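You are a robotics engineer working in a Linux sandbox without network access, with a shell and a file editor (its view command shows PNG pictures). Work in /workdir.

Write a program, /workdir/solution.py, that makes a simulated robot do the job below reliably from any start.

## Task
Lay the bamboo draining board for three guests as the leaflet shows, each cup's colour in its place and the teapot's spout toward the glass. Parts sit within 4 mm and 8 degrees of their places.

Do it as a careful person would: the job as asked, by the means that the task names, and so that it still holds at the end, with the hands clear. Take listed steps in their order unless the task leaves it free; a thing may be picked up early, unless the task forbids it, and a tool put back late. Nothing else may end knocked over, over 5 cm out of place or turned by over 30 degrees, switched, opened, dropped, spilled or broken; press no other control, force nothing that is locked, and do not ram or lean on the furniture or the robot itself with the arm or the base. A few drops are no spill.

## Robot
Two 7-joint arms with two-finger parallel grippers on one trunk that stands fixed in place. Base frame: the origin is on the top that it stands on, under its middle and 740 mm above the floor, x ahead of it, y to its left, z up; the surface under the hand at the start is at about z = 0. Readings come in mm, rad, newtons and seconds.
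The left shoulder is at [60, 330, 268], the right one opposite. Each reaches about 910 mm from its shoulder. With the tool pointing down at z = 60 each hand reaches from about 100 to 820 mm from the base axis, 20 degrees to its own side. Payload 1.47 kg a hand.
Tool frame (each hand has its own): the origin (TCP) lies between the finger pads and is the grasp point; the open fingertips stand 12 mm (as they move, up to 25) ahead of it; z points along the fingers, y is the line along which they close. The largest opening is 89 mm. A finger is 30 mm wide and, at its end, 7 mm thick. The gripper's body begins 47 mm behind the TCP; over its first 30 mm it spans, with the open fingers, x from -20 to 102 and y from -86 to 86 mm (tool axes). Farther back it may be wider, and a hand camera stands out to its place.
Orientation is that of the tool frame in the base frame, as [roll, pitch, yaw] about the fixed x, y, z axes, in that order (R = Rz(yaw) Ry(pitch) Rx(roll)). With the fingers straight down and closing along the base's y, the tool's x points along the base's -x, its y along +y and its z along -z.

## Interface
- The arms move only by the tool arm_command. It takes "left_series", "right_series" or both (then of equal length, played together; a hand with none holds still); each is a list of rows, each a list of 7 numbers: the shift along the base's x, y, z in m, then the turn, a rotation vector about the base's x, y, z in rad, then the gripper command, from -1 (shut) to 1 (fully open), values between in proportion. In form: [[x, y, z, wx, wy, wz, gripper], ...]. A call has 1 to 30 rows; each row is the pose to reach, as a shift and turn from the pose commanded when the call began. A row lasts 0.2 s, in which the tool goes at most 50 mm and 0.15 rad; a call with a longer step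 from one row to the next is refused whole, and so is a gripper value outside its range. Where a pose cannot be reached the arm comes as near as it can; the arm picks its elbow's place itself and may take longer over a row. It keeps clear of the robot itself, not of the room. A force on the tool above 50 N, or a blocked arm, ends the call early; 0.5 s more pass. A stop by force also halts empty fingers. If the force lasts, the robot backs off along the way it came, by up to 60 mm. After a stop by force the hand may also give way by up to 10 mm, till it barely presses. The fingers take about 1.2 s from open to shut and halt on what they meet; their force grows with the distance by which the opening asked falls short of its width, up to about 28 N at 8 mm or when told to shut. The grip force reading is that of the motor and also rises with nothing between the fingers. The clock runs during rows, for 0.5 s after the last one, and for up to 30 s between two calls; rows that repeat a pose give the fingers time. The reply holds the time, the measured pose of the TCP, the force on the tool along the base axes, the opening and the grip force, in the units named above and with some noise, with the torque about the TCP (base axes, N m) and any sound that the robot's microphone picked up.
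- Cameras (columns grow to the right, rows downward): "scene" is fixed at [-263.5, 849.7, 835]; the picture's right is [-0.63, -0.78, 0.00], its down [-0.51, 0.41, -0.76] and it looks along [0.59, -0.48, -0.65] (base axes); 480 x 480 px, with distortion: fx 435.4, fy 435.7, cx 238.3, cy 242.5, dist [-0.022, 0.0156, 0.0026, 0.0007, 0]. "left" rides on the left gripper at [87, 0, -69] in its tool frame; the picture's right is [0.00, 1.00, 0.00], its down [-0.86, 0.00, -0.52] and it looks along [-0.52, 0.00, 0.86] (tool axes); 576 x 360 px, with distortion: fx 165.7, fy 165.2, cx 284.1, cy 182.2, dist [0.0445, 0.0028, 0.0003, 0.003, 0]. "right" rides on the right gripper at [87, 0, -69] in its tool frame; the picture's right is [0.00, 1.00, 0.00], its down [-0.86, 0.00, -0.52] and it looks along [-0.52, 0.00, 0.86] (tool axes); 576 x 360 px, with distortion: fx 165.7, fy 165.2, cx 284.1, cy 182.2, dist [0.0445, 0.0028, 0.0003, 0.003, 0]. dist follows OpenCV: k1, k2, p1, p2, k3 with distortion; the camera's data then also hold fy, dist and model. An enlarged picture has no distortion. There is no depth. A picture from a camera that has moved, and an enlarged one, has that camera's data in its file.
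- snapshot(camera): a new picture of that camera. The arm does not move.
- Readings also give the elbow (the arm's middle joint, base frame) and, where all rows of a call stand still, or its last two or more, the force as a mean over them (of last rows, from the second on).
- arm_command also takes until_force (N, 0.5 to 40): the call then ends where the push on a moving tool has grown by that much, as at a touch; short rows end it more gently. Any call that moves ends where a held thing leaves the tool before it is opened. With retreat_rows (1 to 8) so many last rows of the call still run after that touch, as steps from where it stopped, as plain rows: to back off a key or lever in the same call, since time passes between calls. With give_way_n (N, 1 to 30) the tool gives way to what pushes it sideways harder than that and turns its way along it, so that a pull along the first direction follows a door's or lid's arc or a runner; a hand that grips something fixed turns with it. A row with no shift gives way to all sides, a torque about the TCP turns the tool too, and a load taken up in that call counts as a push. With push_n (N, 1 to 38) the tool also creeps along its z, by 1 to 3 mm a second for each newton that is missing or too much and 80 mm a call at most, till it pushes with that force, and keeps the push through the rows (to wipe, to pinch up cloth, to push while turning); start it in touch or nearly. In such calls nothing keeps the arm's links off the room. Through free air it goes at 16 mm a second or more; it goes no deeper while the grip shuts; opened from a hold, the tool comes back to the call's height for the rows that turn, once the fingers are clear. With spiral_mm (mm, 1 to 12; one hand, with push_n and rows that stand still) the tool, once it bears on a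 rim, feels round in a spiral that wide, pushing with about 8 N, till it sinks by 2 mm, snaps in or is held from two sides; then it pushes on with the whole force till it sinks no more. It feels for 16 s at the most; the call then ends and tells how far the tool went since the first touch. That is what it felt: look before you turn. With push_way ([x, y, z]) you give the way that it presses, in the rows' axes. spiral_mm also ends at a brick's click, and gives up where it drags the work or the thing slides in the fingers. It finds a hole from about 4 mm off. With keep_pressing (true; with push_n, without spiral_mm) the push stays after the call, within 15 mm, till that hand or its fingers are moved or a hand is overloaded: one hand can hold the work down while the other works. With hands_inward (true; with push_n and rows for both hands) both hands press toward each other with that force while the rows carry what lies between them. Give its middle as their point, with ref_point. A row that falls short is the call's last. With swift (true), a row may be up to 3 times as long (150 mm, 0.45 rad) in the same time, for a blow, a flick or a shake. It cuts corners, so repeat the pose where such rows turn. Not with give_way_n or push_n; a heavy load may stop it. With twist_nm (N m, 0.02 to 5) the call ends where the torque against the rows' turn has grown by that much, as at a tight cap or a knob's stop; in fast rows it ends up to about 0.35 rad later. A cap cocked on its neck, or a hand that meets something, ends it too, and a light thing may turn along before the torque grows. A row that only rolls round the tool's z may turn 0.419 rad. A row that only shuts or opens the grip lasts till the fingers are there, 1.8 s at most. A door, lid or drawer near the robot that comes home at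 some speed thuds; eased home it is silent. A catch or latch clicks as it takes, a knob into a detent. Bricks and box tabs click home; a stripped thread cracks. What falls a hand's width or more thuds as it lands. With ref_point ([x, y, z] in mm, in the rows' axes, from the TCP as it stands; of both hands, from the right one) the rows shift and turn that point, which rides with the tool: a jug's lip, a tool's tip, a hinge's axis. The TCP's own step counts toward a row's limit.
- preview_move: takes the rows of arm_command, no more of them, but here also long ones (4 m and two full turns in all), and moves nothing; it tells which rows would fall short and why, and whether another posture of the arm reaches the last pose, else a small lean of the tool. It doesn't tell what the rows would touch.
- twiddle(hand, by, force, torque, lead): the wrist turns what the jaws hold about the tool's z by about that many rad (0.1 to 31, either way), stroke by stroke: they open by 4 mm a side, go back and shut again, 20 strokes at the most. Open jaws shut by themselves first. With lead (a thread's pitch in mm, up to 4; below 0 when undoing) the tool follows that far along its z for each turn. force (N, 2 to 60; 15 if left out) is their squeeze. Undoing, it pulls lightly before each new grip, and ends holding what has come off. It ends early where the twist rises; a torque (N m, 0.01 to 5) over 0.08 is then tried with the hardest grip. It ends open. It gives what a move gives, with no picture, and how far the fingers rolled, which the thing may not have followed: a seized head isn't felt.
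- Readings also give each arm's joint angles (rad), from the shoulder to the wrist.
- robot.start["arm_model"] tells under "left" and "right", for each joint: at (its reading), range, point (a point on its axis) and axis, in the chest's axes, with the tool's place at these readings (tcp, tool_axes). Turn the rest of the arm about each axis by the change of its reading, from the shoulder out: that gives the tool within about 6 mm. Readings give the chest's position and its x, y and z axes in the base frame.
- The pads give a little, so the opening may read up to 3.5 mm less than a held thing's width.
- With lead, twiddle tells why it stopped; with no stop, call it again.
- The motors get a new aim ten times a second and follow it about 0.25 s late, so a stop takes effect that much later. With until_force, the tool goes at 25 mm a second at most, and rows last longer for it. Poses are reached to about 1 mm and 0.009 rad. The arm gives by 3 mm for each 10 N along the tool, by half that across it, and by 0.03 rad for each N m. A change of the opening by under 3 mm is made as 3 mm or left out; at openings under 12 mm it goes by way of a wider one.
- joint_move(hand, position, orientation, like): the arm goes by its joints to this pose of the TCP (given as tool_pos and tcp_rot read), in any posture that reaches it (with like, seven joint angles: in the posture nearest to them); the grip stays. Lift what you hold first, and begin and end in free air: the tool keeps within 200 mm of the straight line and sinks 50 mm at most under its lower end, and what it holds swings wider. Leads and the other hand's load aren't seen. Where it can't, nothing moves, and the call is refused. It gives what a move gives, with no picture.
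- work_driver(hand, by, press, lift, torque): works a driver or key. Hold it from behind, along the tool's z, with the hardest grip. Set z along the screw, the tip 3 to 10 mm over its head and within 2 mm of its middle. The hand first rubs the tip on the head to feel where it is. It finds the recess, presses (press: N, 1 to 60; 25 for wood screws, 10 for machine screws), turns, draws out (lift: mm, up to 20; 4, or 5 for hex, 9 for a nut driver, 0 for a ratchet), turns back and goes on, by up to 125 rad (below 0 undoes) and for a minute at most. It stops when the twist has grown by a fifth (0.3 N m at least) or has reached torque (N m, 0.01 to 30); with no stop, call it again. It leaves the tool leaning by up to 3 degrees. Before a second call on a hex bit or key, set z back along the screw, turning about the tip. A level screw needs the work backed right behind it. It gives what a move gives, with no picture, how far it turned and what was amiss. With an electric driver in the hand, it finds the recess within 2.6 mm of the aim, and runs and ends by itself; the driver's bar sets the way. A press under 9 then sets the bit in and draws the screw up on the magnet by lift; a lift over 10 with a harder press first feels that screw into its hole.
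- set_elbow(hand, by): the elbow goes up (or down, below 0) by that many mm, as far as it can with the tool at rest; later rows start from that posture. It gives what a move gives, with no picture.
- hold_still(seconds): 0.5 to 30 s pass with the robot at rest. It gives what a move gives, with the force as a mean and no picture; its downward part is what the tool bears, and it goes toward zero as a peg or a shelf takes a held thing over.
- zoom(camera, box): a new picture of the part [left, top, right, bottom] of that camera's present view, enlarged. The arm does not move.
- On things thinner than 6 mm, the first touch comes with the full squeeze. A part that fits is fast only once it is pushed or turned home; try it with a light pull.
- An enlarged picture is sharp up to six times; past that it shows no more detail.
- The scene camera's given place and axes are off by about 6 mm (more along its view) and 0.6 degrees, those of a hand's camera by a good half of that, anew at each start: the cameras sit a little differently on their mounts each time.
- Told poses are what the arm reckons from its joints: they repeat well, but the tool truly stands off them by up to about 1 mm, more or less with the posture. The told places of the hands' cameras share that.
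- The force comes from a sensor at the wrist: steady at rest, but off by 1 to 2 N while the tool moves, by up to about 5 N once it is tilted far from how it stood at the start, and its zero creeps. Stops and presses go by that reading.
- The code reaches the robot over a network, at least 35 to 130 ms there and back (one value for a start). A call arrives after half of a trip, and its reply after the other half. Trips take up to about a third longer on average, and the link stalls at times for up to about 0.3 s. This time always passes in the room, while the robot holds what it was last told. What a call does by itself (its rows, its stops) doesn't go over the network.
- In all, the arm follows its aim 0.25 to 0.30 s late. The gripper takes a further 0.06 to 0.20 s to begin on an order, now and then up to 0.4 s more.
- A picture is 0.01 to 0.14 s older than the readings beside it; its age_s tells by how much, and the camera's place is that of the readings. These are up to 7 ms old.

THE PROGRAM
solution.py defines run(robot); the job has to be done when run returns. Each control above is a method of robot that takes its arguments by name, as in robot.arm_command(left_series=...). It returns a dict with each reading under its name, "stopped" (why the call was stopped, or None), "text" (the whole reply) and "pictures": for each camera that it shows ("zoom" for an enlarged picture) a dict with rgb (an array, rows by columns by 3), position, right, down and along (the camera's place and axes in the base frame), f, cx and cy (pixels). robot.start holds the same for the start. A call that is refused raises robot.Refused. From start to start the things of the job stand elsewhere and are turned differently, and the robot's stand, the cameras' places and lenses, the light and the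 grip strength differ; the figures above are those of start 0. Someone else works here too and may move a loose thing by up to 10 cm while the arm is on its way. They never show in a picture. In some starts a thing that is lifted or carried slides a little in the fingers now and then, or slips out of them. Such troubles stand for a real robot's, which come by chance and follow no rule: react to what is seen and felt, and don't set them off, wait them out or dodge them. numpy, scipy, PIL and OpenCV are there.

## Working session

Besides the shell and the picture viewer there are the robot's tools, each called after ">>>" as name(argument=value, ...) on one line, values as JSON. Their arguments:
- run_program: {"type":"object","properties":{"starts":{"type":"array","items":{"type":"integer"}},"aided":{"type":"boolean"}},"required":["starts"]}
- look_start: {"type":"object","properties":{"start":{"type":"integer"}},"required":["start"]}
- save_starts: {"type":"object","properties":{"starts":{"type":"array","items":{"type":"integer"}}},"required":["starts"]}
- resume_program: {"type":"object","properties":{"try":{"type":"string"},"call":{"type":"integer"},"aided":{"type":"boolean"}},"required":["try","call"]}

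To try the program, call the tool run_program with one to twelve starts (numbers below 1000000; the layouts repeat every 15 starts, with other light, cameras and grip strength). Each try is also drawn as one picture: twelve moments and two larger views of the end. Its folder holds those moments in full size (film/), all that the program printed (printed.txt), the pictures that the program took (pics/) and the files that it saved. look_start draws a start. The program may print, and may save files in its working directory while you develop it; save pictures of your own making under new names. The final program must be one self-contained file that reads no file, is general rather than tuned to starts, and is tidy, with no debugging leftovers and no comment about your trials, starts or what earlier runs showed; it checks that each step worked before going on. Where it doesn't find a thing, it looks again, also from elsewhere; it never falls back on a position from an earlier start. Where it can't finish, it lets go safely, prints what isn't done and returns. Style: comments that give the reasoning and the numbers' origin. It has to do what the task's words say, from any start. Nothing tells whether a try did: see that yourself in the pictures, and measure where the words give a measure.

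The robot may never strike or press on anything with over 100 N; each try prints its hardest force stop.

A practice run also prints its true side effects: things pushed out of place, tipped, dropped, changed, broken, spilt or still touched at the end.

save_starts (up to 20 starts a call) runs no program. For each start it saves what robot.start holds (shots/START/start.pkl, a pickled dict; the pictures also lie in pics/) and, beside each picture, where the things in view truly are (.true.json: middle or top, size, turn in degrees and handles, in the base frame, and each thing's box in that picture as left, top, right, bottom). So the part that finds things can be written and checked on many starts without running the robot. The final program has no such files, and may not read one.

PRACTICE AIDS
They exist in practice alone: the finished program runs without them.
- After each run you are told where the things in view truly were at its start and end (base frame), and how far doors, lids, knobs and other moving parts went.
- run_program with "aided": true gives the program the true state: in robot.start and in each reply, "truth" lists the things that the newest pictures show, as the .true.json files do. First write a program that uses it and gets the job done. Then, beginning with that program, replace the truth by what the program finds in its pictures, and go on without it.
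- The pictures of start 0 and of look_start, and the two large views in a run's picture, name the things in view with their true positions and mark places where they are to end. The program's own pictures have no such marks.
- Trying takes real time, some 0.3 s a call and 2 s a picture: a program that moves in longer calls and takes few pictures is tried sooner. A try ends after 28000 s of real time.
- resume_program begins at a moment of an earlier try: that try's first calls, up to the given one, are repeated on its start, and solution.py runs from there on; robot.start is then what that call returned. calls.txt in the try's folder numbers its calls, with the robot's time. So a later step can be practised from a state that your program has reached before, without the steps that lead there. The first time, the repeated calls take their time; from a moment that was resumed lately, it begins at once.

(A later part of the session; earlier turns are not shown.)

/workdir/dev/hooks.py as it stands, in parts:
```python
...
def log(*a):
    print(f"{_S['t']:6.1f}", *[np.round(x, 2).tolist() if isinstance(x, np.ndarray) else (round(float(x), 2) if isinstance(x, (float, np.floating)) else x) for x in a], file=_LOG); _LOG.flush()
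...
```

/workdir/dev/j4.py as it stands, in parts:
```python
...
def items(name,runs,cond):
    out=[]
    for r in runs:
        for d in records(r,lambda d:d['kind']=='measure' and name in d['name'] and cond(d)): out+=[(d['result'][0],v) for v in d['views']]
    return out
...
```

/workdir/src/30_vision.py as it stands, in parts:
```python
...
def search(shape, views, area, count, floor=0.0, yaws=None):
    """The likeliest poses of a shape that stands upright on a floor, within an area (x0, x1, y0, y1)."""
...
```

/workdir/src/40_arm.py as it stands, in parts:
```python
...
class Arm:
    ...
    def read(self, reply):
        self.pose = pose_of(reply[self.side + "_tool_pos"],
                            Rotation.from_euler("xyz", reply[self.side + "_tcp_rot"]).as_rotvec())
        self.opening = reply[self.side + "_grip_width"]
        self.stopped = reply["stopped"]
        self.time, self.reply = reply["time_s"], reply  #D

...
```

>>> run_program(starts=[75,77,79,80,85,86,87,88], aided=true)

```text
start 75: the program ran to its end; ended at 805 s after 743 calls; force stops 0; side effects: none; picture: runs/017_start75/film.png
truly, at the start (base frame, mm): bamboo draining board middle [291.0, 266.0, 18.0], turned -81.0 degrees; oblong coaster middle [264.0, 531.0, 9.0], turned 92.0 degrees; green aroma cup middle [479.0, 147.0, 25.0], turned 91.0 degrees; green tasting cup middle [451.0, 22.0, 16.0], turned -96.0 degrees; oblong coaster middle [349.0, 535.0, 9.0], turned -91.0 degrees; white aroma cup middle [308.0, -218.0, 25.0], turned 62.0 degrees; white tasting cup middle [526.0, -183.0, 16.0], turned 118.0 degrees; oblong coaster middle [456.0, 538.0, 9.0], turned -142.0 degrees; blue aroma cup middle [373.0, -5.0, 25.0], turned -133.0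 degrees; blue tasting cup middle [554.0, -80.0, 16.0], turned -118.0 degrees; stone pot rest middle [326.0, 665.0, 9.0], turned 91.0 degrees; small clay teapot middle [429.0, 771.0, 25.0], turned -140.0 degrees; small clay lid middle [559.0, 573.0, 15.0], turned -71.0 degrees; glass sharing cup middle [398.0, -118.0, 33.0], turned 122.0 degrees; black leaf jar middle [535.0, 39.0, 37.0], turned -3.0 degrees; leaflet middle [639.0, 306.0, 133.0], turned -90.0 degrees
truly, at the end (base frame, mm): bamboo draining board middle [291.0, 266.0, 18.0], turned -81.0 degrees; oblong coaster middle [243.0, 144.0, 38.0], turned -81.0 degrees; green aroma cup middle [206.0, 392.0, 66.0], turned 159.0 degrees; green tasting cup middle [213.0, 341.0, 57.0], turned -99.0 degrees; oblong coaster middle [225.0, 257.0, 38.0], turned 99.0 degrees; white tasting cup middle [230.0, 231.0, 57.0], turned 52.0 degrees; oblong coaster middle [209.0, 367.0, 38.0], turned -82.0 degrees; blue aroma cup middle [239.0, 170.0, 66.0], turned -101.0 degrees; blue tasting cup middle [247.0, 119.0, 57.0], turned -64.0 degrees; stone pot rest middle [339.0, 273.0, 38.0], turned 31.0 degrees; small clay teapot middle [339.0, 274.0, 67.0], turned -81.0 degrees; small clay lid middle [341.0, 273.0, 100.0], turned -167.0 degrees; glass sharing cup middle [357.0, 157.0, 62.0], turned 146.0 degrees; steel leaf sieve middle [356.0, 157.0, 92.0], turned -21.0 degrees; black leaf jar middle [320.0, 390.0, 66.0], turned 21.0 degrees; bamboo spacer middle [324.0, -740.0, 58.0], turned -90.0 degrees
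the pot rest is not where it was
The board is laid.

start 77: the program ran to its end; ended at 718 s after 681 calls; force stops 0; side effects: none; picture: runs/017_start77/film.png
truly, at the start (base frame, mm): bamboo draining board middle [320.0, -240.0, 18.0], turned -90.0 degrees; oblong coaster middle [99.0, -95.0, 9.0], turned -33.0 degrees; green aroma cup middle [126.0, -575.0, 25.0], turned 70.0 degrees; green tasting cup middle [292.0, -540.0, 16.0], turned 109.0 degrees; oblong coaster middle [478.0, -110.0, 9.0], turned 102.0 degrees; white aroma cup middle [479.0, -336.0, 25.0], turned 3.0 degrees; white tasting cup middle [159.0, -497.0, 16.0], turned -11.0 degrees; oblong coaster middle [361.0, 44.0, 9.0], turned 5.0 degrees; blue aroma cup middle [308.0, -473.0, 25.0], turned 104.0 degrees; blue tasting cup middle [559.0, -599.0, 16.0], turned -178.0 degrees; stone pot rest middle [121.0, 114.0, 9.0], turned 151.0 degrees; small clay teapot middle [427.0, 159.0, 25.0], turned 132.0 degrees; small clay lid middle [479.0, -9.0, 15.0], turned -156.0 degrees; glass sharing cup middle [205.0, -671.0, 33.0], turned 107.0 degrees; steel leaf sieve middle [366.0, -722.0, 13.0], turned 163.0 degrees; black leaf jar middle [441.0, -486.0, 37.0], turned 12.0 degrees
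truly, at the end (base frame, mm): bamboo draining board middle [320.0, -240.0, 18.0], turned -90.0 degrees; oblong coaster middle [255.0, -241.0, 38.0], turned -90.0 degrees; green aroma cup middle [255.0, -101.0, 66.0], turned -176.0 degrees; green tasting cup middle [254.0, -153.0, 57.0], turned -138.0 degrees; oblong coaster middle [254.0, -354.0, 38.0], turned -90.0 degrees; white aroma cup middle [255.0, -214.0, 66.0], turned 62.0 degrees; white tasting cup middle [254.0, -267.0, 57.0], turned 109.0 degrees; oblong coaster middle [254.0, -127.0, 38.0], turned -90.0 degrees; blue aroma cup middle [255.0, -328.0, 66.0], turned 165.0 degrees; blue tasting cup middle [255.0, -380.0, 57.0], turned 153.0 degrees; stone pot rest middle [369.0, -238.0, 38.0], turned 94.0 degrees; small clay teapot middle [368.0, -239.0, 67.0], turned -89.0 degrees; small clay lid middle [369.0, -239.0, 100.0], turned -170.0 degrees; glass sharing cup middle [368.0, -358.0, 62.0], turned 165.0 degrees; steel leaf sieve middle [369.0, -358.0, 92.0], turned -153.0 degrees; black leaf jar middle [368.0, -123.0, 66.0], turned 55.0 degrees
The board is laid.

start 79: the program ran to its end; ended at 786 s after 713 calls; force stops 0; side effects: none; picture: runs/017_start79/film.png
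truly, at the start (base frame, mm): bamboo draining board middle [320.0, -90.0, 18.0], turned -90.0 degrees; oblong coaster middle [112.0, 142.0, 9.0], turned -130.0 degrees; green aroma cup middle [485.0, -256.0, 25.0], turned -134.0 degrees; green tasting cup middle [238.0, -346.0, 16.0], turned -160.0 degrees; oblong coaster middle [434.0, 194.0, 9.0], turned -114.0 degrees; white aroma cup middle [493.0, -190.0, 25.0], turned -146.0 degrees; white tasting cup middle [251.0, -553.0, 16.0], turned -7.0 degrees; oblong coaster middle [196.0, 287.0, 9.0], turned 96.0 degrees; blue aroma cup middle [493.0, -333.0, 25.0], turned -152.0 degrees; blue tasting cup middle [366.0, -411.0, 16.0], turned -163.0 degrees; stone pot rest middle [113.0, -25.0, 9.0], turned -5.0 degrees; small clay teapot middle [576.0, 241.0, 25.0], turned 68.0 degrees; small clay lid middle [374.0, 334.0, 15.0], turned -125.0 degrees; glass sharing cup middle [156.0, -432.0, 33.0], turned 90.0 degrees; steel leaf sieve middle [384.0, -559.0, 13.0], turned 57.0 degrees; black leaf jar middle [508.0, -479.0, 37.0], turned 14.0 degrees
truly, at the end (base frame, mm): bamboo draining board middle [320.0, -90.0, 18.0], turned -90.0 degrees; oblong coaster middle [254.0, -89.0, 38.0], turned -90.0 degrees; green aroma cup middle [255.0, 51.0, 66.0], turned -119.0 degrees; green tasting cup middle [254.0, -2.0, 57.0], turned -85.0 degrees; oblong coaster middle [254.0, 24.0, 38.0], turned -90.0 degrees; white aroma cup middle [254.0, -62.0, 66.0], turned -146.0 degrees; white tasting cup middle [254.0, -115.0, 57.0], turned 98.0 degrees; oblong coaster middle [253.0, -203.0, 38.0], turned -90.0 degrees; blue aroma cup middle [254.0, -177.0, 66.0], turned -107.0 degrees; blue tasting cup middle [253.0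, -229.0, 57.0], turned -73.0 degrees; stone pot rest middle [369.0, -90.0, 38.0], turned -35.0 degrees; small clay teapot middle [369.0, -90.0, 67.0], turned -90.0 degrees; small clay lid middle [369.0, -91.0, 100.0], turned 175.0 degrees; glass sharing cup middle [368.0, -208.0, 62.0], turned 150.0 degrees; steel leaf sieve middle [368.0, -209.0, 92.0], turned 102.0 degrees; black leaf jar middle [368.0, 28.0, 66.0], turned 79.0 degrees
The board is laid.

start 80: the program ran to its end; ended at 828 s after 764 calls; force stops 0; side effects: none; picture: runs/017_start80/film.png
truly, at the start (base frame, mm): bamboo draining board middle [288.0, -120.0, 18.0], turned -92.0 degrees; oblong coaster middle [287.0, 181.0, 9.0], turned -84.0 degrees; green aroma cup middle [222.0, -512.0, 25.0], turned -80.0 degrees; green tasting cup middle [470.0, -329.0, 16.0], turned -157.0 degrees; oblong coaster middle [429.0, 244.0, 9.0], turned -24.0 degrees; white aroma cup middle [495.0, -31.0, 25.0], turned 65.0 degrees; white tasting cup middle [276.0, -434.0, 16.0], turned -9.0 degrees; oblong coaster middle [391.0, 142.0, 9.0], turned -166.0 degrees; blue aroma cup middle [580.0, -402.0, 25.0], turned 106.0 degrees; blue tasting cup middle [435.0, -464.0, 16.0], turned 15.0 degrees; stone pot rest middle [383.0, 398.0, 9.0], turned 152.0 degrees; small clay teapot middle [107.0, 120.0, 25.0], turned -92.0 degrees; small clay lid middle [537.0, 361.0, 15.0], turned -7.0 degrees; glass sharing cup middle [335.0, -613.0, 33.0], turned 2.0 degrees; steel leaf sieve middle [595.0, -507.0, 13.0], turned 89.0 degrees; black leaf jar middle [454.0, -224.0, 37.0], turned 153.0 degrees
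truly, at the end (base frame, mm): bamboo draining board middle [288.0, -120.0, 18.0], turned -92.0 degrees; oblong coaster middle [222.0, -118.0, 38.0], turned -92.0 degrees; green aroma cup middle [227.0, 21.0, 66.0], turned 23.0 degrees; green tasting cup middle [225.0, -31.0, 57.0], turned -84.0 degrees; oblong coaster middle [226.0, -5.0, 38.0], turned -92.0 degrees; white aroma cup middle [223.0, -91.0, 66.0], turned 47.0 degrees; white tasting cup middle [222.0, -144.0, 57.0], turned 93.0 degrees; oblong coaster middle [219.0, -232.0, 38.0], turned -91.0 degrees; blue aroma cup middle [219.0, -206.0, 66.0], turned -135.0 degrees; blue tasting cup middle [218.0, -258.0, 57.0], turned 88.0 degrees; stone pot rest middle [336.0, -121.0, 38.0], turned 76.0 degrees; small clay teapot middle [336.0, -121.0, 67.0], turned -92.0 degrees; small clay lid middle [335.0, -123.0, 100.0], turned -72.0 degrees; glass sharing cup middle [333.0, -239.0, 62.0], turned 59.0 degrees; steel leaf sieve middle [332.0, -240.0, 92.0], turned 118.0 degrees; black leaf jar middle [338.0, -4.0, 66.0], turned -179.0 degrees
the teapot has slipped
the sieve is not where it was
The board is laid.

start 85: the program ran to its end; ended at 877 s after 778 calls; force stops 0; side effects: none; picture: runs/017_start85/film.png
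truly, at the start (base frame, mm): bamboo draining board middle [320.0, 10.0, 18.0], turned -90.0 degrees; oblong coaster middle [167.0, 297.0, 9.0], turned 104.0 degrees; green aroma cup middle [105.0, -80.0, 25.0], turned -114.0 degrees; green tasting cup middle [168.0, -247.0, 16.0], turned -80.0 degrees; oblong coaster middle [345.0, 250.0, 9.0], turned 178.0 degrees; white aroma cup middle [377.0, -230.0, 25.0], turned 111.0 degrees; white tasting cup middle [434.0, -298.0, 16.0], turned -171.0 degrees; oblong coaster middle [500.0, 299.0, 9.0], turned 31.0 degrees; blue aroma cup middle [486.0, -217.0, 25.0], turned 154.0 degrees; blue tasting cup middle [251.0, -306.0, 16.0], turned -128.0 degrees; stone pot rest middle [339.0, 334.0, 9.0], turned -92.0 degrees; small clay teapot middle [519.0, 430.0, 25.0], turned -78.0 degrees; small clay lid middle [355.0, 445.0, 15.0], turned 59.0 degrees; glass sharing cup middle [224.0, -397.0, 33.0], turned -18.0 degrees; steel leaf sieve middle [373.0, -453.0, 13.0], turned 8.0 degrees; black leaf jar middle [355.0, -347.0, 37.0], turned 72.0 degrees
truly, at the end (base frame, mm): bamboo draining board middle [320.0, 10.0, 18.0], turned -90.0 degrees; oblong coaster middle [254.0, -110.0, 41.0], turned -89.0 degrees; green aroma cup middle [105.0, -80.0, 25.0], turned -114.0 degrees; green tasting cup middle [168.0, -247.0, 16.0], turned -80.0 degrees; oblong coaster middle [254.0, 10.0, 38.0], turned 90.0 degrees; white aroma cup middle [377.0, -230.0, 25.0], turned 111.0 degrees; white tasting cup middle [434.0, -298.0, 16.0], turned -171.0 degrees; oblong coaster middle [80.0, 140.0, 9.0], turned 0.0 degrees; blue aroma cup middle [486.0, -217.0, 25.0], turned 154.0 degrees; blue tasting cup middle [251.0, -306.0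, 16.0], turned -128.0 degrees; stone pot rest middle [368.0, 10.0, 38.0], turned 178.0 degrees; small clay teapot middle [369.0, 11.0, 67.0], turned -90.0 degrees; small clay lid middle [369.0, 9.0, 100.0], turned 0.0 degrees; glass sharing cup middle [368.0, -108.0, 62.0], turned 27.0 degrees; steel leaf sieve middle [369.0, -108.0, 92.0], turned 68.0 degrees; black leaf jar middle [368.0, 127.0, 66.0], turned 131.0 degrees
the sieve is not where it was
the left hand met something
the blue cups' coaster is not where it was
the blue cups' coaster is not where it was
things have moved round the blue cups' coaster
things have moved round the blue cups' coaster
the right hand met something
the right hand met something
the right hand met something
the right hand met something
the right hand met something
the right hand met something
the right hand met something
giving up on the blue cups' coaster
Not done: blue cups' coaster, green aroma cup, white aroma cup, blue aroma cup, green tasting cup, white tasting cup, blue tasting cup

start 86: the program ran to its end; ended at 1078 s after 978 calls; force stops 0; side effects: none; picture: runs/017_start86/film.png
truly, at the start (base frame, mm): bamboo draining board middle [306.0, 141.0, 18.0], turned -93.0 degrees; oblong coaster middle [211.0, 410.0, 9.0], turned -98.0 degrees; green aroma cup middle [117.0, 17.0, 25.0], turned -176.0 degrees; green tasting cup middle [494.0, 74.0, 16.0], turned 106.0 degrees; oblong coaster middle [347.0, 420.0, 9.0], turned 91.0 degrees; white tasting cup middle [542.0, -286.0, 16.0], turned 33.0 degrees; oblong coaster middle [512.0, 538.0, 9.0], turned 109.0 degrees; blue aroma cup middle [298.0, -145.0, 25.0], turned 179.0 degrees; blue tasting cup middle [621.0, -174.0, 16.0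], turned 9.0 degrees; stone pot rest middle [384.0, 524.0, 9.0], turned 14.0 degrees; small clay teapot middle [421.0, 693.0, 25.0], turned 146.0 degrees; small clay lid middle [465.0, 357.0, 15.0], turned -90.0 degrees; glass sharing cup middle [394.0, -183.0, 33.0], turned 58.0 degrees; steel leaf sieve middle [375.0, -316.0, 13.0], turned -139.0 degrees; black leaf jar middle [510.0, -104.0, 37.0], turned 81.0 degrees; leaflet middle [644.0, 160.0, 133.0], turned -90.0 degrees
truly, at the end (base frame, mm): bamboo draining board middle [306.0, 141.0, 18.0], turned -93.0 degrees; oblong coaster middle [235.0, 32.0, 38.0], turned 87.0 degrees; green aroma cup middle [249.0, 285.0, 66.0], turned 150.0 degrees; green tasting cup middle [246.0, 232.0, 57.0], turned 146.0 degrees; oblong coaster middle [248.0, 258.0, 38.0], turned -93.0 degrees; white aroma cup middle [243.0, 170.0, 66.0], turned -6.0 degrees; white tasting cup middle [240.0, 119.0, 57.0], turned 105.0 degrees; oblong coaster middle [242.0, 145.0, 38.0], turned -93.0 degrees; blue aroma cup middle [237.0, 58.0, 66.0], turned 175.0 degrees; blue tasting cup middle [234.0, 6.0, 57.0], turned 65.0 degrees; stone pot rest middle [355.0, 138.0, 38.0], turned -44.0 degrees; small clay teapot middle [356.0, 139.0, 67.0], turned -93.0 degrees; small clay lid middle [357.0, 138.0, 100.0], turned -123.0 degrees; glass sharing cup middle [348.0, 20.0, 62.0], turned 117.0 degrees; steel leaf sieve middle [348.0, 20.0, 92.0], turned -80.0 degrees; black leaf jar middle [360.0, 257.0, 66.0], turned 108.0 degrees
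the pot rest is not where it was
the glass has slipped
the blue cups' coaster has slipped
the green tasting cup has slipped
The board is laid.

start 87: the program ran to its end; ended at 920 s after 745 calls; force stops 0; side effects: none; picture: runs/017_start87/film.png
truly, at the start (base frame, mm): bamboo draining board middle [380.0, 271.0, 18.0], turned -95.0 degrees; oblong coaster middle [477.0, 529.0, 9.0], turned 90.0 degrees; green aroma cup middle [165.0, 235.0, 25.0], turned 27.0 degrees; green tasting cup middle [141.0, -36.0, 16.0], turned 102.0 degrees; oblong coaster middle [370.0, 587.0, 9.0], turned 89.0 degrees; white aroma cup middle [413.0, 1.0, 25.0], turned -26.0 degrees; white tasting cup middle [521.0, -51.0, 16.0], turned -107.0 degrees; oblong coaster middle [277.0, 757.0, 9.0], turned 15.0 degrees; blue aroma cup middle [228.0, -160.0, 25.0], turned 105.0 degrees; blue tasting cup middle [284.0, -66.0, 16.0], turned 73.0 degrees; stone pot rest middle [287.0, 630.0, 9.0], turned 54.0 degrees; small clay teapot middle [77.0, 540.0, 25.0], turned 63.0 degrees; small clay lid middle [600.0, 586.0, 15.0], turned 37.0 degrees; glass sharing cup middle [436.0, -97.0, 33.0], turned -167.0 degrees; steel leaf sieve middle [418.0, -235.0, 13.0], turned -119.0 degrees; black leaf jar middle [197.0, 69.0, 37.0], turned 164.0 degrees
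truly, at the end (base frame, mm): bamboo draining board middle [380.0, 271.0, 18.0], turned -95.0 degrees; oblong coaster middle [304.0, 164.0, 38.0], turned -95.0 degrees; green aroma cup middle [326.0, 416.0, 66.0], turned 98.0 degrees; green tasting cup middle [321.0, 364.0, 57.0], turned -142.0 degrees; oblong coaster middle [314.0, 277.0, 38.0], turned -95.0 degrees; white aroma cup middle [316.0, 302.0, 66.0], turned 13.0 degrees; white tasting cup middle [311.0, 250.0, 57.0], turned -66.0 degrees; oblong coaster middle [324.0, 390.0, 38.0], turned 85.0 degrees; blue aroma cup middle [305.0, 190.0, 66.0], turned 145.0 degrees; blue tasting cup middle [302.0, 138.0, 57.0], turned 97.0 degrees; stone pot rest middle [427.0, 267.0, 38.0], turned 13.0 degrees; small clay teapot middle [428.0, 269.0, 67.0], turned -95.0 degrees; small clay lid middle [428.0, 268.0, 100.0], turned 3.0 degrees; glass sharing cup middle [418.0, 149.0, 62.0], turned -142.0 degrees; steel leaf sieve middle [418.0, 150.0, 92.0], turned -80.0 degrees; black leaf jar middle [437.0, 384.0, 66.0], turned -127.0 degrees
the sieve is not where it was
The board is laid.

start 88: the program ran to its end; ended at 831 s after 749 calls; force stops 0; side effects: none; picture: runs/017_start88/film.png
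truly, at the start (base frame, mm): bamboo draining board middle [294.0, 96.0, 18.0], turned -83.0 degrees; oblong coaster middle [186.0, 392.0, 9.0], turned -41.0 degrees; green aroma cup middle [495.0, -50.0, 25.0], turned 140.0 degrees; green tasting cup middle [300.0, -470.0, 16.0], turned 31.0 degrees; oblong coaster middle [483.0, 161.0, 9.0], turned -97.0 degrees; white aroma cup middle [318.0, -258.0, 25.0], turned 8.0 degrees; white tasting cup middle [443.0, -168.0, 16.0], turned -112.0 degrees; oblong coaster middle [522.0, 343.0, 9.0], turned 108.0 degrees; blue aroma cup middle [236.0, -200.0, 25.0], turned -38.0 degrees; blue tasting cup middle [603.0, -211.0, 16.0], turned 51.0 degrees; stone pot rest middle [333.0, 399.0, 9.0], turned -165.0 degrees; small clay teapot middle [364.0, 515.0, 25.0], turned -112.0 degrees; small clay lid middle [480.0, 522.0, 15.0], turned 19.0 degrees; glass sharing cup middle [274.0, -367.0, 33.0], turned -139.0 degrees; steel leaf sieve middle [511.0, -342.0, 13.0], turned 142.0 degrees; leaflet middle [640.0, 59.0, 133.0], turned -89.0 degrees
truly, at the end (base frame, mm): bamboo draining board middle [294.0, 96.0, 18.0], turned -83.0 degrees; oblong coaster middle [242.0, -24.0, 38.0], turned 96.0 degrees; green aroma cup middle [211.0, 226.0, 66.0], turned 161.0 degrees; green tasting cup middle [218.0, 174.0, 57.0], turned 143.0 degrees; oblong coaster middle [215.0, 200.0, 38.0], turned 97.0 degrees; white aroma cup middle [226.0, 113.0, 66.0], turned 60.0 degrees; white tasting cup middle [232.0, 62.0, 57.0], turned -135.0 degrees; oblong coaster middle [228.0, 88.0, 38.0], turned -83.0 degrees; blue aroma cup middle [239.0, 1.0, 66.0], turned -32.0 degrees; blue tasting cup middle [245.0, -50.0, 57.0], turned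 -153.0 degrees; stone pot rest middle [341.0, 102.0, 38.0], turned 127.0 degrees; small clay teapot middle [341.0, 102.0, 67.0], turned -84.0 degrees; small clay lid middle [342.0, 101.0, 100.0], turned -50.0 degrees; glass sharing cup middle [355.0, -16.0, 62.0], turned -72.0 degrees; steel leaf sieve middle [355.0, -15.0, 92.0], turned -166.0 degrees; black leaf jar middle [326.0, 219.0, 66.0], turned 79.0 degrees
the leaf jar is not where it was
The board is laid.
```

```bash
cd /workdir && grep -nE "plan|TROUBLE|STOPPED|REFUSED|PREVIEW|spiral|SOUND" runs/017_start85/log.txt | cut -c1-220 | head -50
```

```text
27:  97.5 leaf jar plan 0.0 right [295.43, -0.06, 47.54, 0.06, 0.0] None
54: 159.9 pot rest plan 0.04 left [278.24, 0.02, 29.44, 0.77, 0.0] None
80: 199.2 glass plan 2.1 right [178.34, -0.38, 43.28, 0.12, 0.35] None
105: 245.8 teapot plan 0.15 left [469.25, 0.21, 36.44, -1.57, 0.0] None
132: 327.8 sieve plan 0.0 right [336.24, -0.37, 39.73, 0.11, 0.0] None
139: 356.7 TROUBLE (move) the sieve is not where it was
140: 356.7 TROUBLE the sieve is not where it was
141: 356.7 sieve plan 0.0 right [389.12, -0.43, 39.73, -0.09, 0.0] None
166: 383.4 lid plan 0.0 left [315.48, 0.37, 43.39, -0.11, 0.0] None
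192: 429.3 green cups' coaster plan 0.05 left [440.3, -0.07, 30.54, 0.61, 0.0] None
215: 464.6 white cups' coaster plan 0.14 left [294.88, -0.27, 30.54, 0.24, 0.0] None
239: 494.7 blue cups' coaster plan 7.29 left [134.23, -0.53, 35.02, 2.35, -0.52] None
255: 526.8 TROUBLE (move) the left hand met something
256: 526.8 TROUBLE (free_hand) the left hand has no room to set the blue cups' coaster down
257: 526.8 TROUBLE (free_hand) the left hand has no room to set the blue cups' coaster down
258: 526.8 TROUBLE (free_hand) the left hand has no room to set the blue cups' coaster down
259: 526.8 TROUBLE (free_hand) the left hand has no room to set the blue cups' coaster down
260: 526.8 TROUBLE (free_hand) the left hand has no room to set the blue cups' coaster down
261: 526.8 TROUBLE (free_hand) the left hand has no room to set the blue cups' coaster down
262: 526.8 TROUBLE (free_hand) the left hand has no room to set the blue cups' coaster down
263: 526.8 TROUBLE (free_hand) the left hand has no room to set the blue cups' coaster down
264: 526.8 TROUBLE (free_hand) the left hand has no room to set the blue cups' coaster down
265: 526.8 TROUBLE (free_hand) the left hand has no room to set the blue cups' coaster down
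266: 526.8 TROUBLE (free_hand) the left hand has no room to set the blue cups' coaster down
267: 526.8 TROUBLE (free_hand) the left hand has no room to set the blue cups' coaster down
269: 532.1 TROUBLE the left hand met something
270: 532.1 blue cups' coaster plan 0.45 left [468.48, -1.15, 71.1, -0.43, 0.0] None
277: 544.2 TROUBLE (move) the blue cups' coaster is not where it was
278: 544.2 TROUBLE the blue cups' coaster is not where it was
279: 544.2 blue cups' coaster plan 0.45 left [409.88, -1.07, 80.33, -0.51, 0.0] None
285: 549.5 TROUBLE (move) the blue cups' coaster is not where it was
286: 549.5 TROUBLE the blue cups' coaster is not where it was
287: 549.5 blue cups' coaster plan 0.46 left [305.71, -0.88, 76.9, -0.69, 0.0] None
291: 554.4 TROUBLE (move) things have moved round the blue cups' coaster
292: 554.4 TROUBLE things have moved round the blue cups' coaster
293: 554.4 blue cups' coaster plan 0.46 right [482.24, 1.15, 70.3, 0.4, 0.0] None
299: 573.3 TROUBLE (move) things have moved round the blue cups' coaster
300: 573.3 TROUBLE things have moved round the blue cups' coaster
301: 573.3 blue cups' coaster plan 1.39 right [493.13, 1.16, 60.47, 0.41, 0.0] None
318: 595.5 TROUBLE (move) the right hand met something
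327: 611.7 TROUBLE the right hand met something
328: 611.7 blue cups' coaster plan 1.48 right [471.18, 1.53, 30.54, -1.53, 0.0] None
344: 643.3 TROUBLE (move) the right hand met something
353: 659.6 TROUBLE the right hand met something
354: 659.6 blue cups' coaster plan 1.51 right [471.18, 1.53, 30.54, -1.53, 0.0] None
370: 684.8 TROUBLE (move) the right hand met something
379: 700.5 TROUBLE the right hand met something
380: 700.5 blue cups' coaster plan 1.44 right [471.02, 1.53, 30.54, -1.53, 0.0] None
396: 725.7 TROUBLE (move) the right hand met something
405: 741.1 TROUBLE the right hand met something
```

View /workdir/runs/017_start85/film.png

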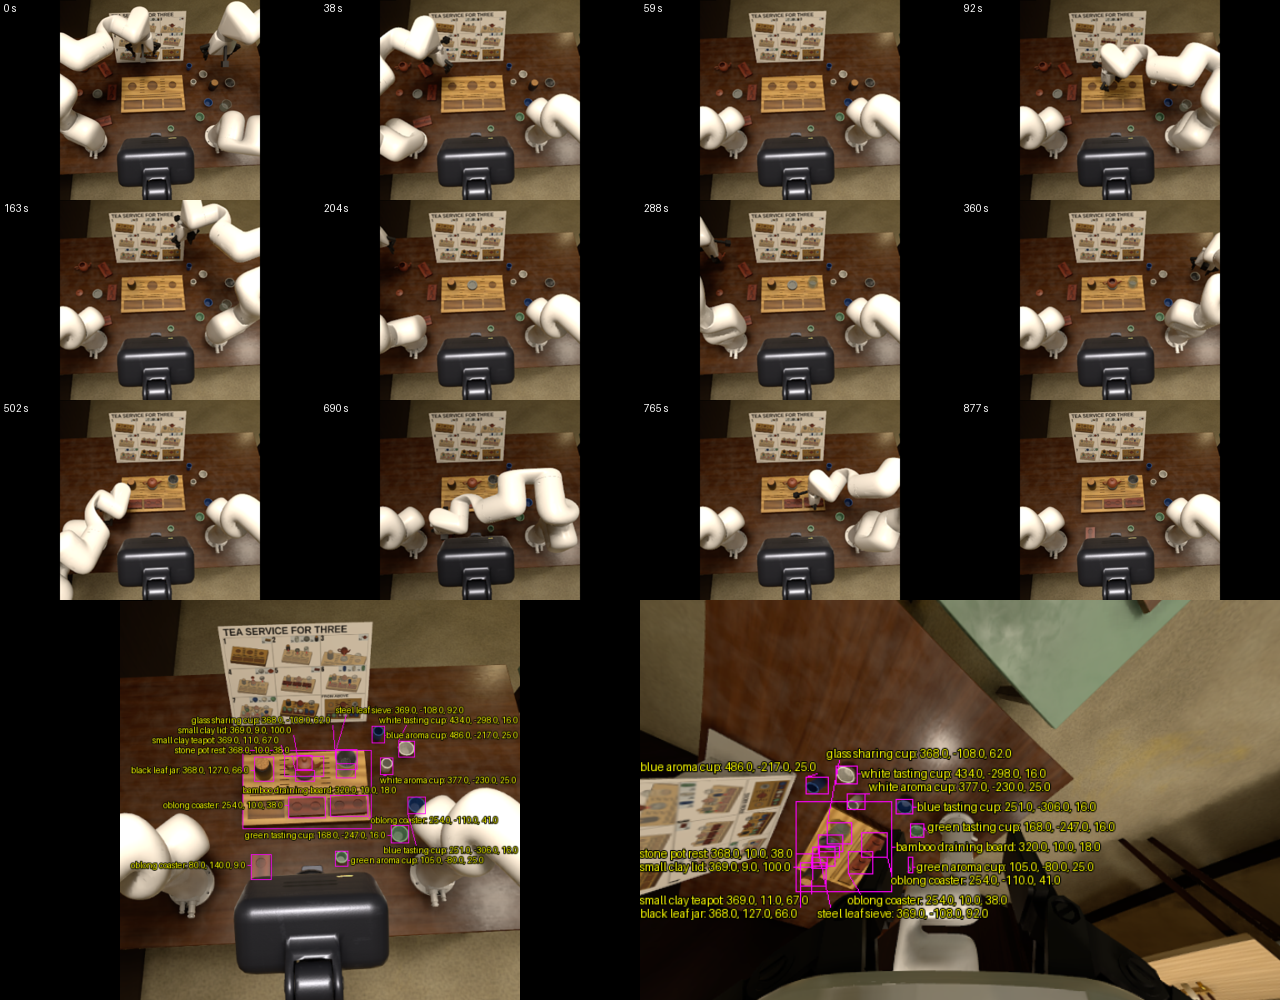

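```bash
cd /workdir && sed -n '239,255p;268,327p' runs/017_start85/log.txt | sed 's/measure //; s/, / /g; s/   */ /g; s/blue cups. coaster/BC/g' | cut -c1-230
```

```text
 494.7 BC plan 7.29 left [134.23 -0.53 35.02 2.35 -0.52] None
 494.7 travel left [[373.91 -1.02 99.5 -0.54 0.0] [134.23 -0.53 104.02 2.35 -0.52]]
 504.0 116 BC moved [-0.3 -0.31 -0.0] tilt 0.0 yaw 0.11 sup 0.94 seen 1.0 err [-0.8 -0.3 -0.5] ttilt 0
 507.4 117 BC moved [-0.06 0.12 0.09] tilt 0.0 yaw -0.01 sup 0.81 seen 1.0 err [-0.8 -0.2 -0.4] ttilt 0
 509.0 118 BC moved [-0.23 0.15 -0.09] tilt 0.0 yaw -0.05 sup 0.82 seen 1.0 err [-1.1 -0.1 -0.5] ttilt 0
 510.9 gripped 52.1 offset [14.38 0.3 48.56]
 510.9 119 BC moved [-0.7 0.05 0.08] tilt 0.18 yaw -0.38 sup 0.83 seen 0.86 err [-0.8 -0.0 -0.4] ttilt 0
 510.9 hold 52.1 [14.61 -0.37 48.6]
 512.2 120 BC moved [0.21 -0.62 -1.55] tilt 1.87 yaw -0.07 sup 0.79 seen 0.87 err [-0.5 0.3 0.1] ttilt 2
 512.2 hold 52.1 [13.27 -0.33 49.63]
 512.2 travel left [[134.06 -0.54 175.11 2.36 -0.52] [439.53 -1.12 175.11 -0.45 -0.55]]
 521.9 121 BC moved [-2.08 13.29 7.99] tilt 10.4 yaw -1.89 sup 0.48 seen 0.69 err [-0.1 -4.5 35.5] ttilt 48
 521.9 hold 52.5 [6.09 1.61 35.87]
 521.9 122 board moved [0.1 0.44 0.62] tilt 0.0 yaw 0.03 sup 0.99 seen 0.08 err [-0.8 0.7 -0.1] ttilt 0
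 521.9 123 board moved [0.75 0.18 0.0] tilt 0.0 yaw 0.04 sup 0.98 seen 0.08 err [-0.2 0.4 -0.7] ttilt 0
 526.0 stopped stopped in row 10 (left hand): the force on the tool changed by as much as was asked; the commanded pose now lies on the row's line as far along as the tool got [-0.8 4.26 26.67]
 526.8 TROUBLE (move) the left hand met something
 532.1 left [0.0 0.0 0.0] home False
 532.1 TROUBLE the left hand met something
 532.1 BC plan 0.45 left [468.48 -1.15 71.1 -0.43 0.0] None
 532.1 travel left [[444.23 -1.12 104.3 -0.42 -0.66] [468.48 -1.15 140.1 -0.43 0.0]]
 539.2 124 board moved [0.07 -0.14 0.0] tilt 0.0 yaw -0.01 sup 0.88 seen 0.27 err [-0.9 0.1 -0.7] ttilt 0
 539.2 125 BC moved [-0.25 3.29 -6.78] tilt 0.5 yaw 0.97 sup 0.41 seen 1.0 err [-1.0 15.9 1.3] ttilt 4
 544.2 126 BC moved [-0.52 0.19 -0.89] tilt 1.71 yaw 1.07 sup 0.34 seen 1.0 err [-1.3 16.3 0.4] ttilt 4
 544.2 candidates [(np.float64(0.77) False [253.0 8.0 30.0]) (np.float64(0.77) False [253.0 9.0 30.0]) (np.float64(0.58) False [258.0 -29.0 50.0])]
 544.2 find 127 [("BC" [258.0 -29.0 50.0])]
 544.2 TROUBLE (move) the BC is not where it was
 544.2 TROUBLE the BC is not where it was
 544.2 BC plan 0.45 left [409.88 -1.07 80.33 -0.51 0.0] None
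 544.2 travel left [[465.38 -1.15 113.32 -0.42 0.0] [409.88 -1.07 149.33 -0.51 0.0]]
 549.5 128 board moved [-0.16 0.24 0.0] tilt 0.0 yaw 0.04 sup 0.82 seen 0.24 err [-1.1 0.5 -0.7] ttilt 0
 549.5 129 BC moved [9.59 16.91 -8.19] tilt 2.82 yaw 0.74 sup 0.31 seen 0.97 err [12.8 -22.5 12.1] ttilt 0
 549.5 candidates [(np.float64(0.76) False [254.0 113.0 36.0]) (np.float64(0.66) False [254.0 5.0 34.0]) (np.float64(0.75) False [253.0 9.0 32.0]) (np.float64(0.76) False [253.0 9.0 32.0]) (np.float64(0.55) False [255.0 94.0 46.0]
 549.5 find 130 [("BC" [255.0 94.0 46.0])]
 549.5 TROUBLE (move) the BC is not where it was
 549.5 TROUBLE the BC is not where it was
 549.5 BC plan 0.46 left [305.71 -0.88 76.9 -0.69 0.0] None
 549.5 travel left [[409.88 -1.07 149.33 -0.51 0.0] [305.71 -0.88 145.9 -0.69 0.0]]
 554.4 131 board moved [-0.15 -0.17 0.0] tilt 0.0 yaw -0.06 sup 0.93 seen 0.11 err [-1.1 0.1 -0.7] ttilt 0
 554.4 132 BC moved [1.04 16.08 -6.6] tilt 12.46 yaw -1.24 sup 0.5 seen 0.9 err [-0.5 -13.6 10.1] ttilt 0
 554.4 TROUBLE (move) things have moved round the BC
 554.4 TROUBLE things have moved round the BC
 554.4 BC plan 0.46 right [482.24 1.15 70.3 0.4 0.0] None
 554.4 travel left [[305.71 -0.88 145.9 -0.69 0.0] [330.0 0.73 450.0 0.0 0.0]]
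 560.9 travel right [[330.0 -0.9 450.0 0.0 0.0] [482.24 1.15 139.3 0.4 0.0]]
 568.8 133 board moved [0.54 -0.2 0.0] tilt 0.0 yaw 0.02 sup 0.8 seen 0.36 err [-0.4 0.1 -0.7] ttilt 0
 568.8 134 BC moved [-0.69 2.41 -6.57] tilt 0.4 yaw 1.13 sup 0.47 seen 1.0 err [0.3 -10.0 3.7] ttilt 0
 573.3 135 BC moved [0.11 9.72 -3.26] tilt 0.7 yaw -0.07 sup 0.83 seen 1.0 err [0.4 -0.5 0.4] ttilt 0
 573.3 TROUBLE (move) things have moved round the BC
 573.3 TROUBLE things have moved round the BC
 573.3 BC plan 1.39 right [493.13 1.16 60.47 0.41 0.0] None
 573.3 travel right [[484.17 1.16 97.74 0.42 0.0] [493.13 1.16 129.47 0.41 0.0]]
 577.1 136 board moved [0.58 -0.11 0.0] tilt 0.0 yaw 0.04 sup 0.82 seen 0.36 err [-0.3 0.2 -0.7] ttilt 0
 577.1 137 BC moved [-0.04 1.17 1.99] tilt 1.92 yaw 0.1 sup 0.85 seen 1.0 err [0.4 0.5 2.4] ttilt 0
 580.1 138 BC moved [0.03 -0.94 -1.9] tilt 0.63 yaw -0.1 sup 0.82 seen 1.0 err [0.4 -0.2 0.5] ttilt 0
 581.8 139 BC moved [-0.08 -0.44 -0.55] tilt 0.32 yaw -0.0 sup 0.8 seen 1.0 err [0.4 -0.6 -0.0] ttilt 0
 583.6 gripped 52.1 offset [-1.06 0.11 31.43]
 583.6 140 BC moved [0.25 -0.25 -0.23] tilt 0.18 yaw 0.01 sup 0.79 seen 0.83 err [0.6 -0.8 -0.3] ttilt 0
 583.6 hold 52.1 [-1.31 0.37 31.66]
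 585.9 141 BC moved [-0.24 0.42 0.12] tilt 0.4 yaw -0.05 sup 0.77 seen 0.82 err [-0.1 0.5 0.4] ttilt 0
 585.9 hold 52.1 [-0.88 0.12 31.54]
 585.9 travel right [[493.34 1.16 110.57 0.41 0.0] [299.08 0.87 126.3 0.7 0.01]]
 590.9 142 BC moved [0.26 -0.54 -0.51] tilt 0.15 yaw -0.24 sup 0.69 seen 0.82 err [0.3 0.2 -0.4] ttilt 0
 590.9 hold 52.1 [-1.42 0.39 32.06]
 590.9 143 board moved [0.73 -0.3 0.4] tilt 0.0 yaw 0.06 sup 0.93 seen 0.09 err [-0.2 -0.0 -0.3] ttilt 0
 590.9 144 board moved [0.63 -0.35 0.0] tilt 0.0 yaw 0.15 sup 0.93 seen 0.09 err [-0.3 -0.1 -0.7] ttilt 0
 594.7 stopped stopped in row 11 (right hand): the force on the tool changed by as much as was asked; the commanded pose now lies on the row's line as far along as the tool got [-0.11 -0.1 10.68]
 595.5 TROUBLE (move) the right hand met something
 595.5 travel right [[299.02 0.87 107.05 0.69 0.01] [470.16 1.53 107.05 1.61 0.0]]
 601.6 145 BC moved [0.16 0.25 0.18] tilt 1.86 yaw 0.08 sup 0.65 seen 0.83 err [0.2 0.5 -0.2] ttilt 2
 601.6 hold 52.1 [-1.58 0.63 31.88]
 606.0 146 BC moved [0.69 -0.76 0.4] tilt 0.26 yaw 0.05 sup 0.69 seen 0.83 err [0.5 -0.2 -0.2] ttilt 0
 606.0 hold 52.1 [-2.25 -0.13 31.46]
 607.9 over [0.27 -0.32 1.69] tool err [0.15 -0.25 -0.32]
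 609.3 down [0.11 0.61 0.58] True
 611.7 left [0.11 0.61 0.0] home False
 611.7 TROUBLE the right hand met something
```

```bash
cd /workdir && cat > dev/st.py <<'E'
# hold statistics from logs
import re,sys,glob,collections,numpy as np
S=collections.defaultdict(list)
for f in sorted(sum((glob.glob(f'/workdir/runs/{a}*/log.txt') for a in sys.argv[1:]),[])):
    L=open(f).read().splitlines(); plan=''
    for i,l in enumerate(L):
        m=re.match(r'\s*[\d.]+ (.*) plan ([\d.]+) (\w+) \[(.*?)\]',l)
        if m: plan=f"{m.group(2)} lean {m.group(4).split(',')[-1]}"
        if ' gripped ' in l: g=l.split('gripped')[1]
        if '  hold ' in l:
            m=re.search(r'measure \d+ (.*) moved \[(.*?)\] tilt ([\d.]+).*sup ([\d.-]+) seen ([\d.]+)(.*)',L[i-1]); k=m.group(1).split()[-2 if m.group(1).endswith('cup') else -1]
            mv=np.array(eval(m.group(2))); S[k].append((float(m.group(4)),float(m.group(5)),float(m.group(3)),np.linalg.norm(mv),float(l.split()[2])))
            if float(m.group(4))<0.55 or float(m.group(3))>3 or np.linalg.norm(mv)>3.5: print(f[14:26],l.split()[0],k,plan,'mv',mv,'tilt',m.group(3),'sup',m.group(4),m.group(6))
for k,v in S.items():
    v=np.array(v); print(k,len(v),'sup',np.percentile(v[:,0],[0,5,50]).round(2),'seen',np.percentile(v[:,1],[0,50]).round(2),'tilt',np.percentile(v[:,2],[50,95,100]).round(1),'open',v[:,4].min(),v[:,4].max())
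E
python3 dev/st.py 017; echo; python3 dev/st.py 016_start6[167] 013 | tail -25; grep -B3 -A3 "(move).*slipped" runs/017_*/log.txt | sed 's/measure //; s/, / /g; s/   */ /g; s/runs.017_start//; s/.log.txt//' | cut -c1-190
```

```text
017_start77/ 213.2 glass 0.0 lean  0.0 mv [ -5.17  -0.96 -16.46] tilt 10.03 sup 0.21  err [-11.5, -0.1, -15.1] ttilt 1
017_start77/ 491.4 coaster 3.5 lean  0.0 mv [-1.51  2.12 -3.33] tilt 3.48 sup 0.85  err [-0.2, 0.7, 0.6] ttilt 4
017_start79/ 167.3 jar 0.0 lean  0.0 mv [-2.5  -4.28  1.24] tilt 8.17 sup 0.75  err [1.2, 0.0, -0.4] ttilt 9
017_start80/ 149.4 jar 0.0 lean  0.0 mv [ 2.03 -3.08 -0.04] tilt 1.95 sup 0.65  err [2.4, 0.6, 1.0] ttilt 1
017_start85/ 149.3 jar 0.0 lean  0.0 mv [-0.42 -0.08 -0.89] tilt 0.08 sup 0.51  err [0.8, 0.8, 0.0] ttilt 1
017_start85/ 153.1 jar 0.0 lean  0.0 mv [-0.01 -0.28  0.74] tilt 0.24 sup 0.52  err [1.2, 0.9, -0.3] ttilt 1
017_start85/ 521.9 coaster 7.29 lean  -0.52 mv [-2.08 13.29  7.99] tilt 10.4 sup 0.48  err [-0.1, -4.5, 35.5] ttilt 48
017_start85/ 649.5 coaster 1.48 lean  0.0 mv [-0.86  0.39  0.17] tilt 3.18 sup 0.76  err [-0.1, -0.6, -0.2] ttilt 3
017_start85/ 731.5 coaster 1.44 lean  0.0 mv [-0.41  0.07 -0.03] tilt 3.1 sup 0.76  err [0.1, -0.5, -0.1] ttilt 3
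017_start85/ 812.6 coaster 1.41 lean  0.0 mv [ 1.42 -0.26  0.56] tilt 3.18 sup 0.67  err [0.2, -0.2, 0.5] ttilt 3
017_start85/ 861.0 coaster 1.37 lean  0.0 mv [ 0.76 -0.24  0.6 ] tilt 3.38 sup 0.65  err [0.6, -0.5, 0.4] ttilt 4
017_start86/ 146.6 jar 0.0 lean  0.0 mv [ 0.51 -1.75  0.22] tilt 1.12 sup 0.54  err [0.2, -2.2, 0.2] ttilt 0
017_start86/ 149.2 jar 0.0 lean  0.0 mv [0.17 0.57 0.16] tilt 0.74 sup 0.53  err [0.0, -2.8, 0.6] ttilt 0
017_start86/ 155.2 jar 0.0 lean  0.0 mv [ 1.1  -0.85 -1.45] tilt 3.01 sup 0.65  err [1.1, -1.5, 0.5] ttilt 2
017_start86/ 302.0 glass 2.81 lean  0.0 mv [-2.89 -0.64 -3.16] tilt 8.6 sup 0.96  err [-0.1, -0.6, 0.1] ttilt 93
017_start86/ 303.3 glass 2.81 lean  0.0 mv [-1.1  -0.06  0.68] tilt 10.17 sup 0.93  err [0.1, -0.4, 0.8] ttilt 93
017_start87/ 622.5 coaster 0.14 lean  0.0 mv [-1.96 -0.   -4.56] tilt 1.09 sup 0.78  err [-0.5, 0.4, 0.1] ttilt 1
017_start88/ 166.2 jar 1.27 lean  0.17 mv [-0.78 -1.81 -0.07] tilt 0.81 sup 0.51  err [1.6, -1.4, 1.2] ttilt 1
jar 34 sup [0.51 0.52 0.66] seen [0.63 0.8 ] tilt [0.7 2.3 8.2] open 48.4 50.8
rest 32 sup [0.66 0.68 0.76] seen [0.81 0.82] tilt [0.3 0.7 0.9] open 56.8 58.1
glass 38 sup [0.21 0.65 0.88] seen [0.27 0.33] tilt [ 0.3  8.8 10.2] open 55.9 58.0
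teapot 38 sup [0.59 0.61 0.7 ] seen [0.72 1.  ] tilt [0.2 0.4 0.4] open 57.2 58.1
sieve 32 sup [0.67 0.69 0.82] seen [0.74 0.79] tilt [0.2 0.6 0.6] open 56.8 58.8
lid 32 sup [0.61 0.63 0.72] seen [0.7  0.74] tilt [0.6 1.3 1.7] open 13.5 14.1
coaster 131 sup [0.48 0.67 0.76] seen [0.69 0.82] tilt [ 0.4  2.8 10.4] open 51.9 52.5
aroma 84 sup [0.72 0.76 0.84] seen [0.64 0.69] tilt [0.2 0.6 0.8] open 31.2 32.5
tasting 85 sup [0.78 0.81 0.9 ] seen [0.7  0.73] tilt [0.2 0.4 2.3] open 47.2 48.8

016_start61/ 332.8 teapot 0.04 lean  0.0 mv [-1.6   0.13 -0.35] tilt 0.03 sup 0.54  err [-0.5, -1.2, -0.1] ttilt 0
016_start61/ 436.8 lid 0.0 lean  0.0 mv [ 0.32 -0.21 -0.52] tilt 1.43 sup 0.54  err [-0.3, -0.0, 0.0] ttilt 0
016_start66/ 187.2 jar 0.0 lean  0.0 mv [ 1.3  -1.59  0.34] tilt 1.24 sup 0.39  err [1.2, 0.1, 0.5] ttilt 0
016_start66/ 192.0 jar 0.0 lean  0.0 mv [-0.87 -0.66 -0.19] tilt 0.44 sup 0.53  err [0.4, 0.3, -0.2] ttilt 0
016_start66/ 715.7 aroma 2.1 lean  0.35 mv [1.35 1.83 4.57] tilt 0.51 sup 0.94  err [-0.2, 0.6, 0.1] ttilt 1
016_start67/ 195.5 jar 0.0 lean  0.0 mv [-0.96 -0.76 -0.06] tilt 0.13 sup 0.46  err [-1.1, -0.9, -1.3] ttilt 0
016_start67/ 242.9 rest 0.02 lean  0.0 mv [ 0.07 -0.23  0.05] tilt 0.44 sup 0.48  err [-0.9, -0.7, -1.1] ttilt 0
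016_start67/ 428.7 lid 0.0 lean  0.0 mv [-0.28  0.14  0.12] tilt 1.4 sup 0.47  err [-0.6, -0.5, -0.6] ttilt 0
016_start67/ 468.7 coaster 2.35 lean  0.35 mv [-0.14 -0.3  -0.18] tilt 0.56 sup 0.53  err [-0.3, 0.0, -0.9] ttilt 0
016_start67/ 470.6 coaster 2.35 lean  0.35 mv [-0.04  0.35 -0.26] tilt 0.49 sup 0.51  err [-0.6, 0.3, -0.9] ttilt 0
016_start67/ 472.9 coaster 2.35 lean  0.35 mv [-1.55 -1.1  -1.1 ] tilt 2.1 sup -0.0  err [-6.4, -0.7, 47.7] ttilt 0
016_start67/ 552.6 coaster 2.34 lean  0.35 mv [-0.63 -0.89 -0.32] tilt 0.08 sup 0.5  err [-0.7, -0.1, -0.3] ttilt 0
016_start67/ 555.1 coaster 2.34 lean  0.35 mv [ -1.19 -13.12   1.73] tilt 9.27 sup 0.17  err [-3.8, -13.2, 50.2] ttilt 0
016_start67/ 631.2 coaster 2.34 lean  0.35 mv [0.07 0.43 0.08] tilt 0.44 sup 0.49  err [-0.4, 0.0, -0.8] ttilt 0
016_start67/ 633.5 coaster 2.34 lean  0.35 mv [-0.73 -0.04 -0.33] tilt 0.4 sup 0.51  err [-1.2, -0.0, -0.8] ttilt 0
016_start67/ 673.9 coaster 2.42 lean  0.35 mv [-2.25 -0.38 -3.18] tilt 3.45 sup 0.65  err [-0.4, 0.7, -0.6] ttilt 3
jar 29 sup [0.39 0.49 0.64] seen [0.82 0.94] tilt [0.5 1.2 1.6] open 48.3 50.5
rest 28 sup [0.48 0.61 0.76] seen [0.81 0.82] tilt [0.3 0.6 0.7] open 57.1 58.1
glass 29 sup [0.15 0.67 0.86] seen [0.19 0.37] tilt [ 0.3  3.  12.1] open 22.7 58.1
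teapot 24 sup [0.54 0.55 0.67] seen [0.98 1.  ] tilt [0.2 0.5 0.5] open 57.9 58.1
sieve 27 sup [-0.05  0.6   0.82] seen [0.38 0.81] tilt [0.3 1.2 1.3] open 28.4 58.9
lid 26 sup [0.47 0.54 0.66] seen [0.67 0.71] tilt [1.4 6.2 7. ] open 13.4 14.1
coaster 74 sup [0.   0.51 0.72] seen [0.52 0.82] tilt [0.3 1.8 9.3] open 0.0 52.1
aroma 68 sup [0.66 0.71 0.83] seen [0.64 0.68] tilt [0.3 0.6 1.3] open 31.2 32.4
tasting 64 sup [0.64 0.72 0.85] seen [0.7  0.73] tilt [0.2 0.4 1.4] open 47.2 48.8
80- 269.2 hold 57.2 [0.53 -0.22 36.36]
80- 269.2 travel right [[451.97 1.47 161.6 -2.7 0.0] [345.89 0.65 161.6 -1.82 0.0]]
80- 280.1 STOPPED arm_command stopped in row 3 (right hand): the held thing left the tool; the commanded pose is now the measured one
80: 280.1 TROUBLE (move) the teapot has slipped
80- 281.8 travel right [[451.88 1.47 162.0 -2.7 0.0] [451.56 1.47 300.0 -2.1 0.0]]
80- 284.2 travel right [[451.56 1.47 300.0 -2.1 0.0] [451.56 1.47 300.0 0.0 0.0]]
80- 288.9 travel right [[451.56 1.47 300.0 0.0 0.0] [430.0 1.47 300.0 0.0 0.0] [430.0 1.47 300.0 2.1 0.0] [451.56 1.47 300.0 2.1 0.0]]
--
86- 224.6 hold 58.0 [-0.33 1.2 39.88]
86- 224.6 travel left [[612.76 -1.0 120.27 -0.05 0.0] [423.48 -0.82 134.69 -0.02 -0.01]]
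86- 226.0 STOPPED arm_command stopped in row 2 (left hand): the held thing left the tool; the commanded pose is now the measured one
86: 226.0 TROUBLE (move) the glass has slipped
86- 227.3 travel left [[612.11 -1.0 150.2 -0.05 -0.0] [330.0 0.9 450.0 0.0 0.0]]
86- 234.9 travel right [[330.0 -0.9 450.0 0.0 0.0] [362.57 0.41 300.0 -2.1 0.0]]
86- 239.0 travel right [[362.57 0.41 300.0 -2.1 0.0] [362.57 0.41 300.0 0.0 0.0]]
--
86- 635.7 138 blue cups' coaster moved [-0.06 0.55 0.4] tilt 0.15 yaw 0.03 sup 0.86 seen 0.81 err [-0.5 0.8 -0.2] ttilt 0
86- 635.7 hold 52.0 [-4.99 -0.47 38.2]
86- 637.2 STOPPED arm_command stopped in row 3 (left hand): the held thing left the tool; the commanded pose is now the measured one
86: 637.2 TROUBLE (move) the blue cups' coaster has slipped
86- 638.6 travel left [[183.08 0.57 99.4 0.86 0.35] [330.0 0.49 300.0 2.1 0.0]]
86- 644.0 travel left [[330.0 0.49 300.0 2.1 0.0] [330.0 0.49 300.0 0.0 0.0]]
86- 648.6 travel left [[330.0 0.49 300.0 0.0 0.0] [330.0 0.49 300.0 -2.1 0.0]]
--
86- 870.0 210 green tasting cup moved [0.17 -0.1 -0.01] tilt 0.2 yaw 0.0 sup 0.95 seen 0.7 err [-0.0 0.3 -0.3] ttilt 0
86- 870.0 hold 47.2 [0.24 0.07 40.85]
86- 871.5 STOPPED arm_command stopped in row 3 (right hand): the held thing left the tool; the commanded pose is now the measured one
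86: 871.5 TROUBLE (move) the green tasting cup has slipped
86- 873.0 travel right [[593.06 0.75 121.2 0.29 0.0] [330.0 -0.9 450.0 0.0 0.0]]
86- 881.1 travel left [[330.0 0.9 450.0 0.0 0.0] [503.72 -0.53 300.0 -2.1 0.0]]
86- 886.0 travel left [[503.72 -0.53 300.0 -2.1 0.0] [503.72 -0.53 300.0 0.0 0.0]]
```

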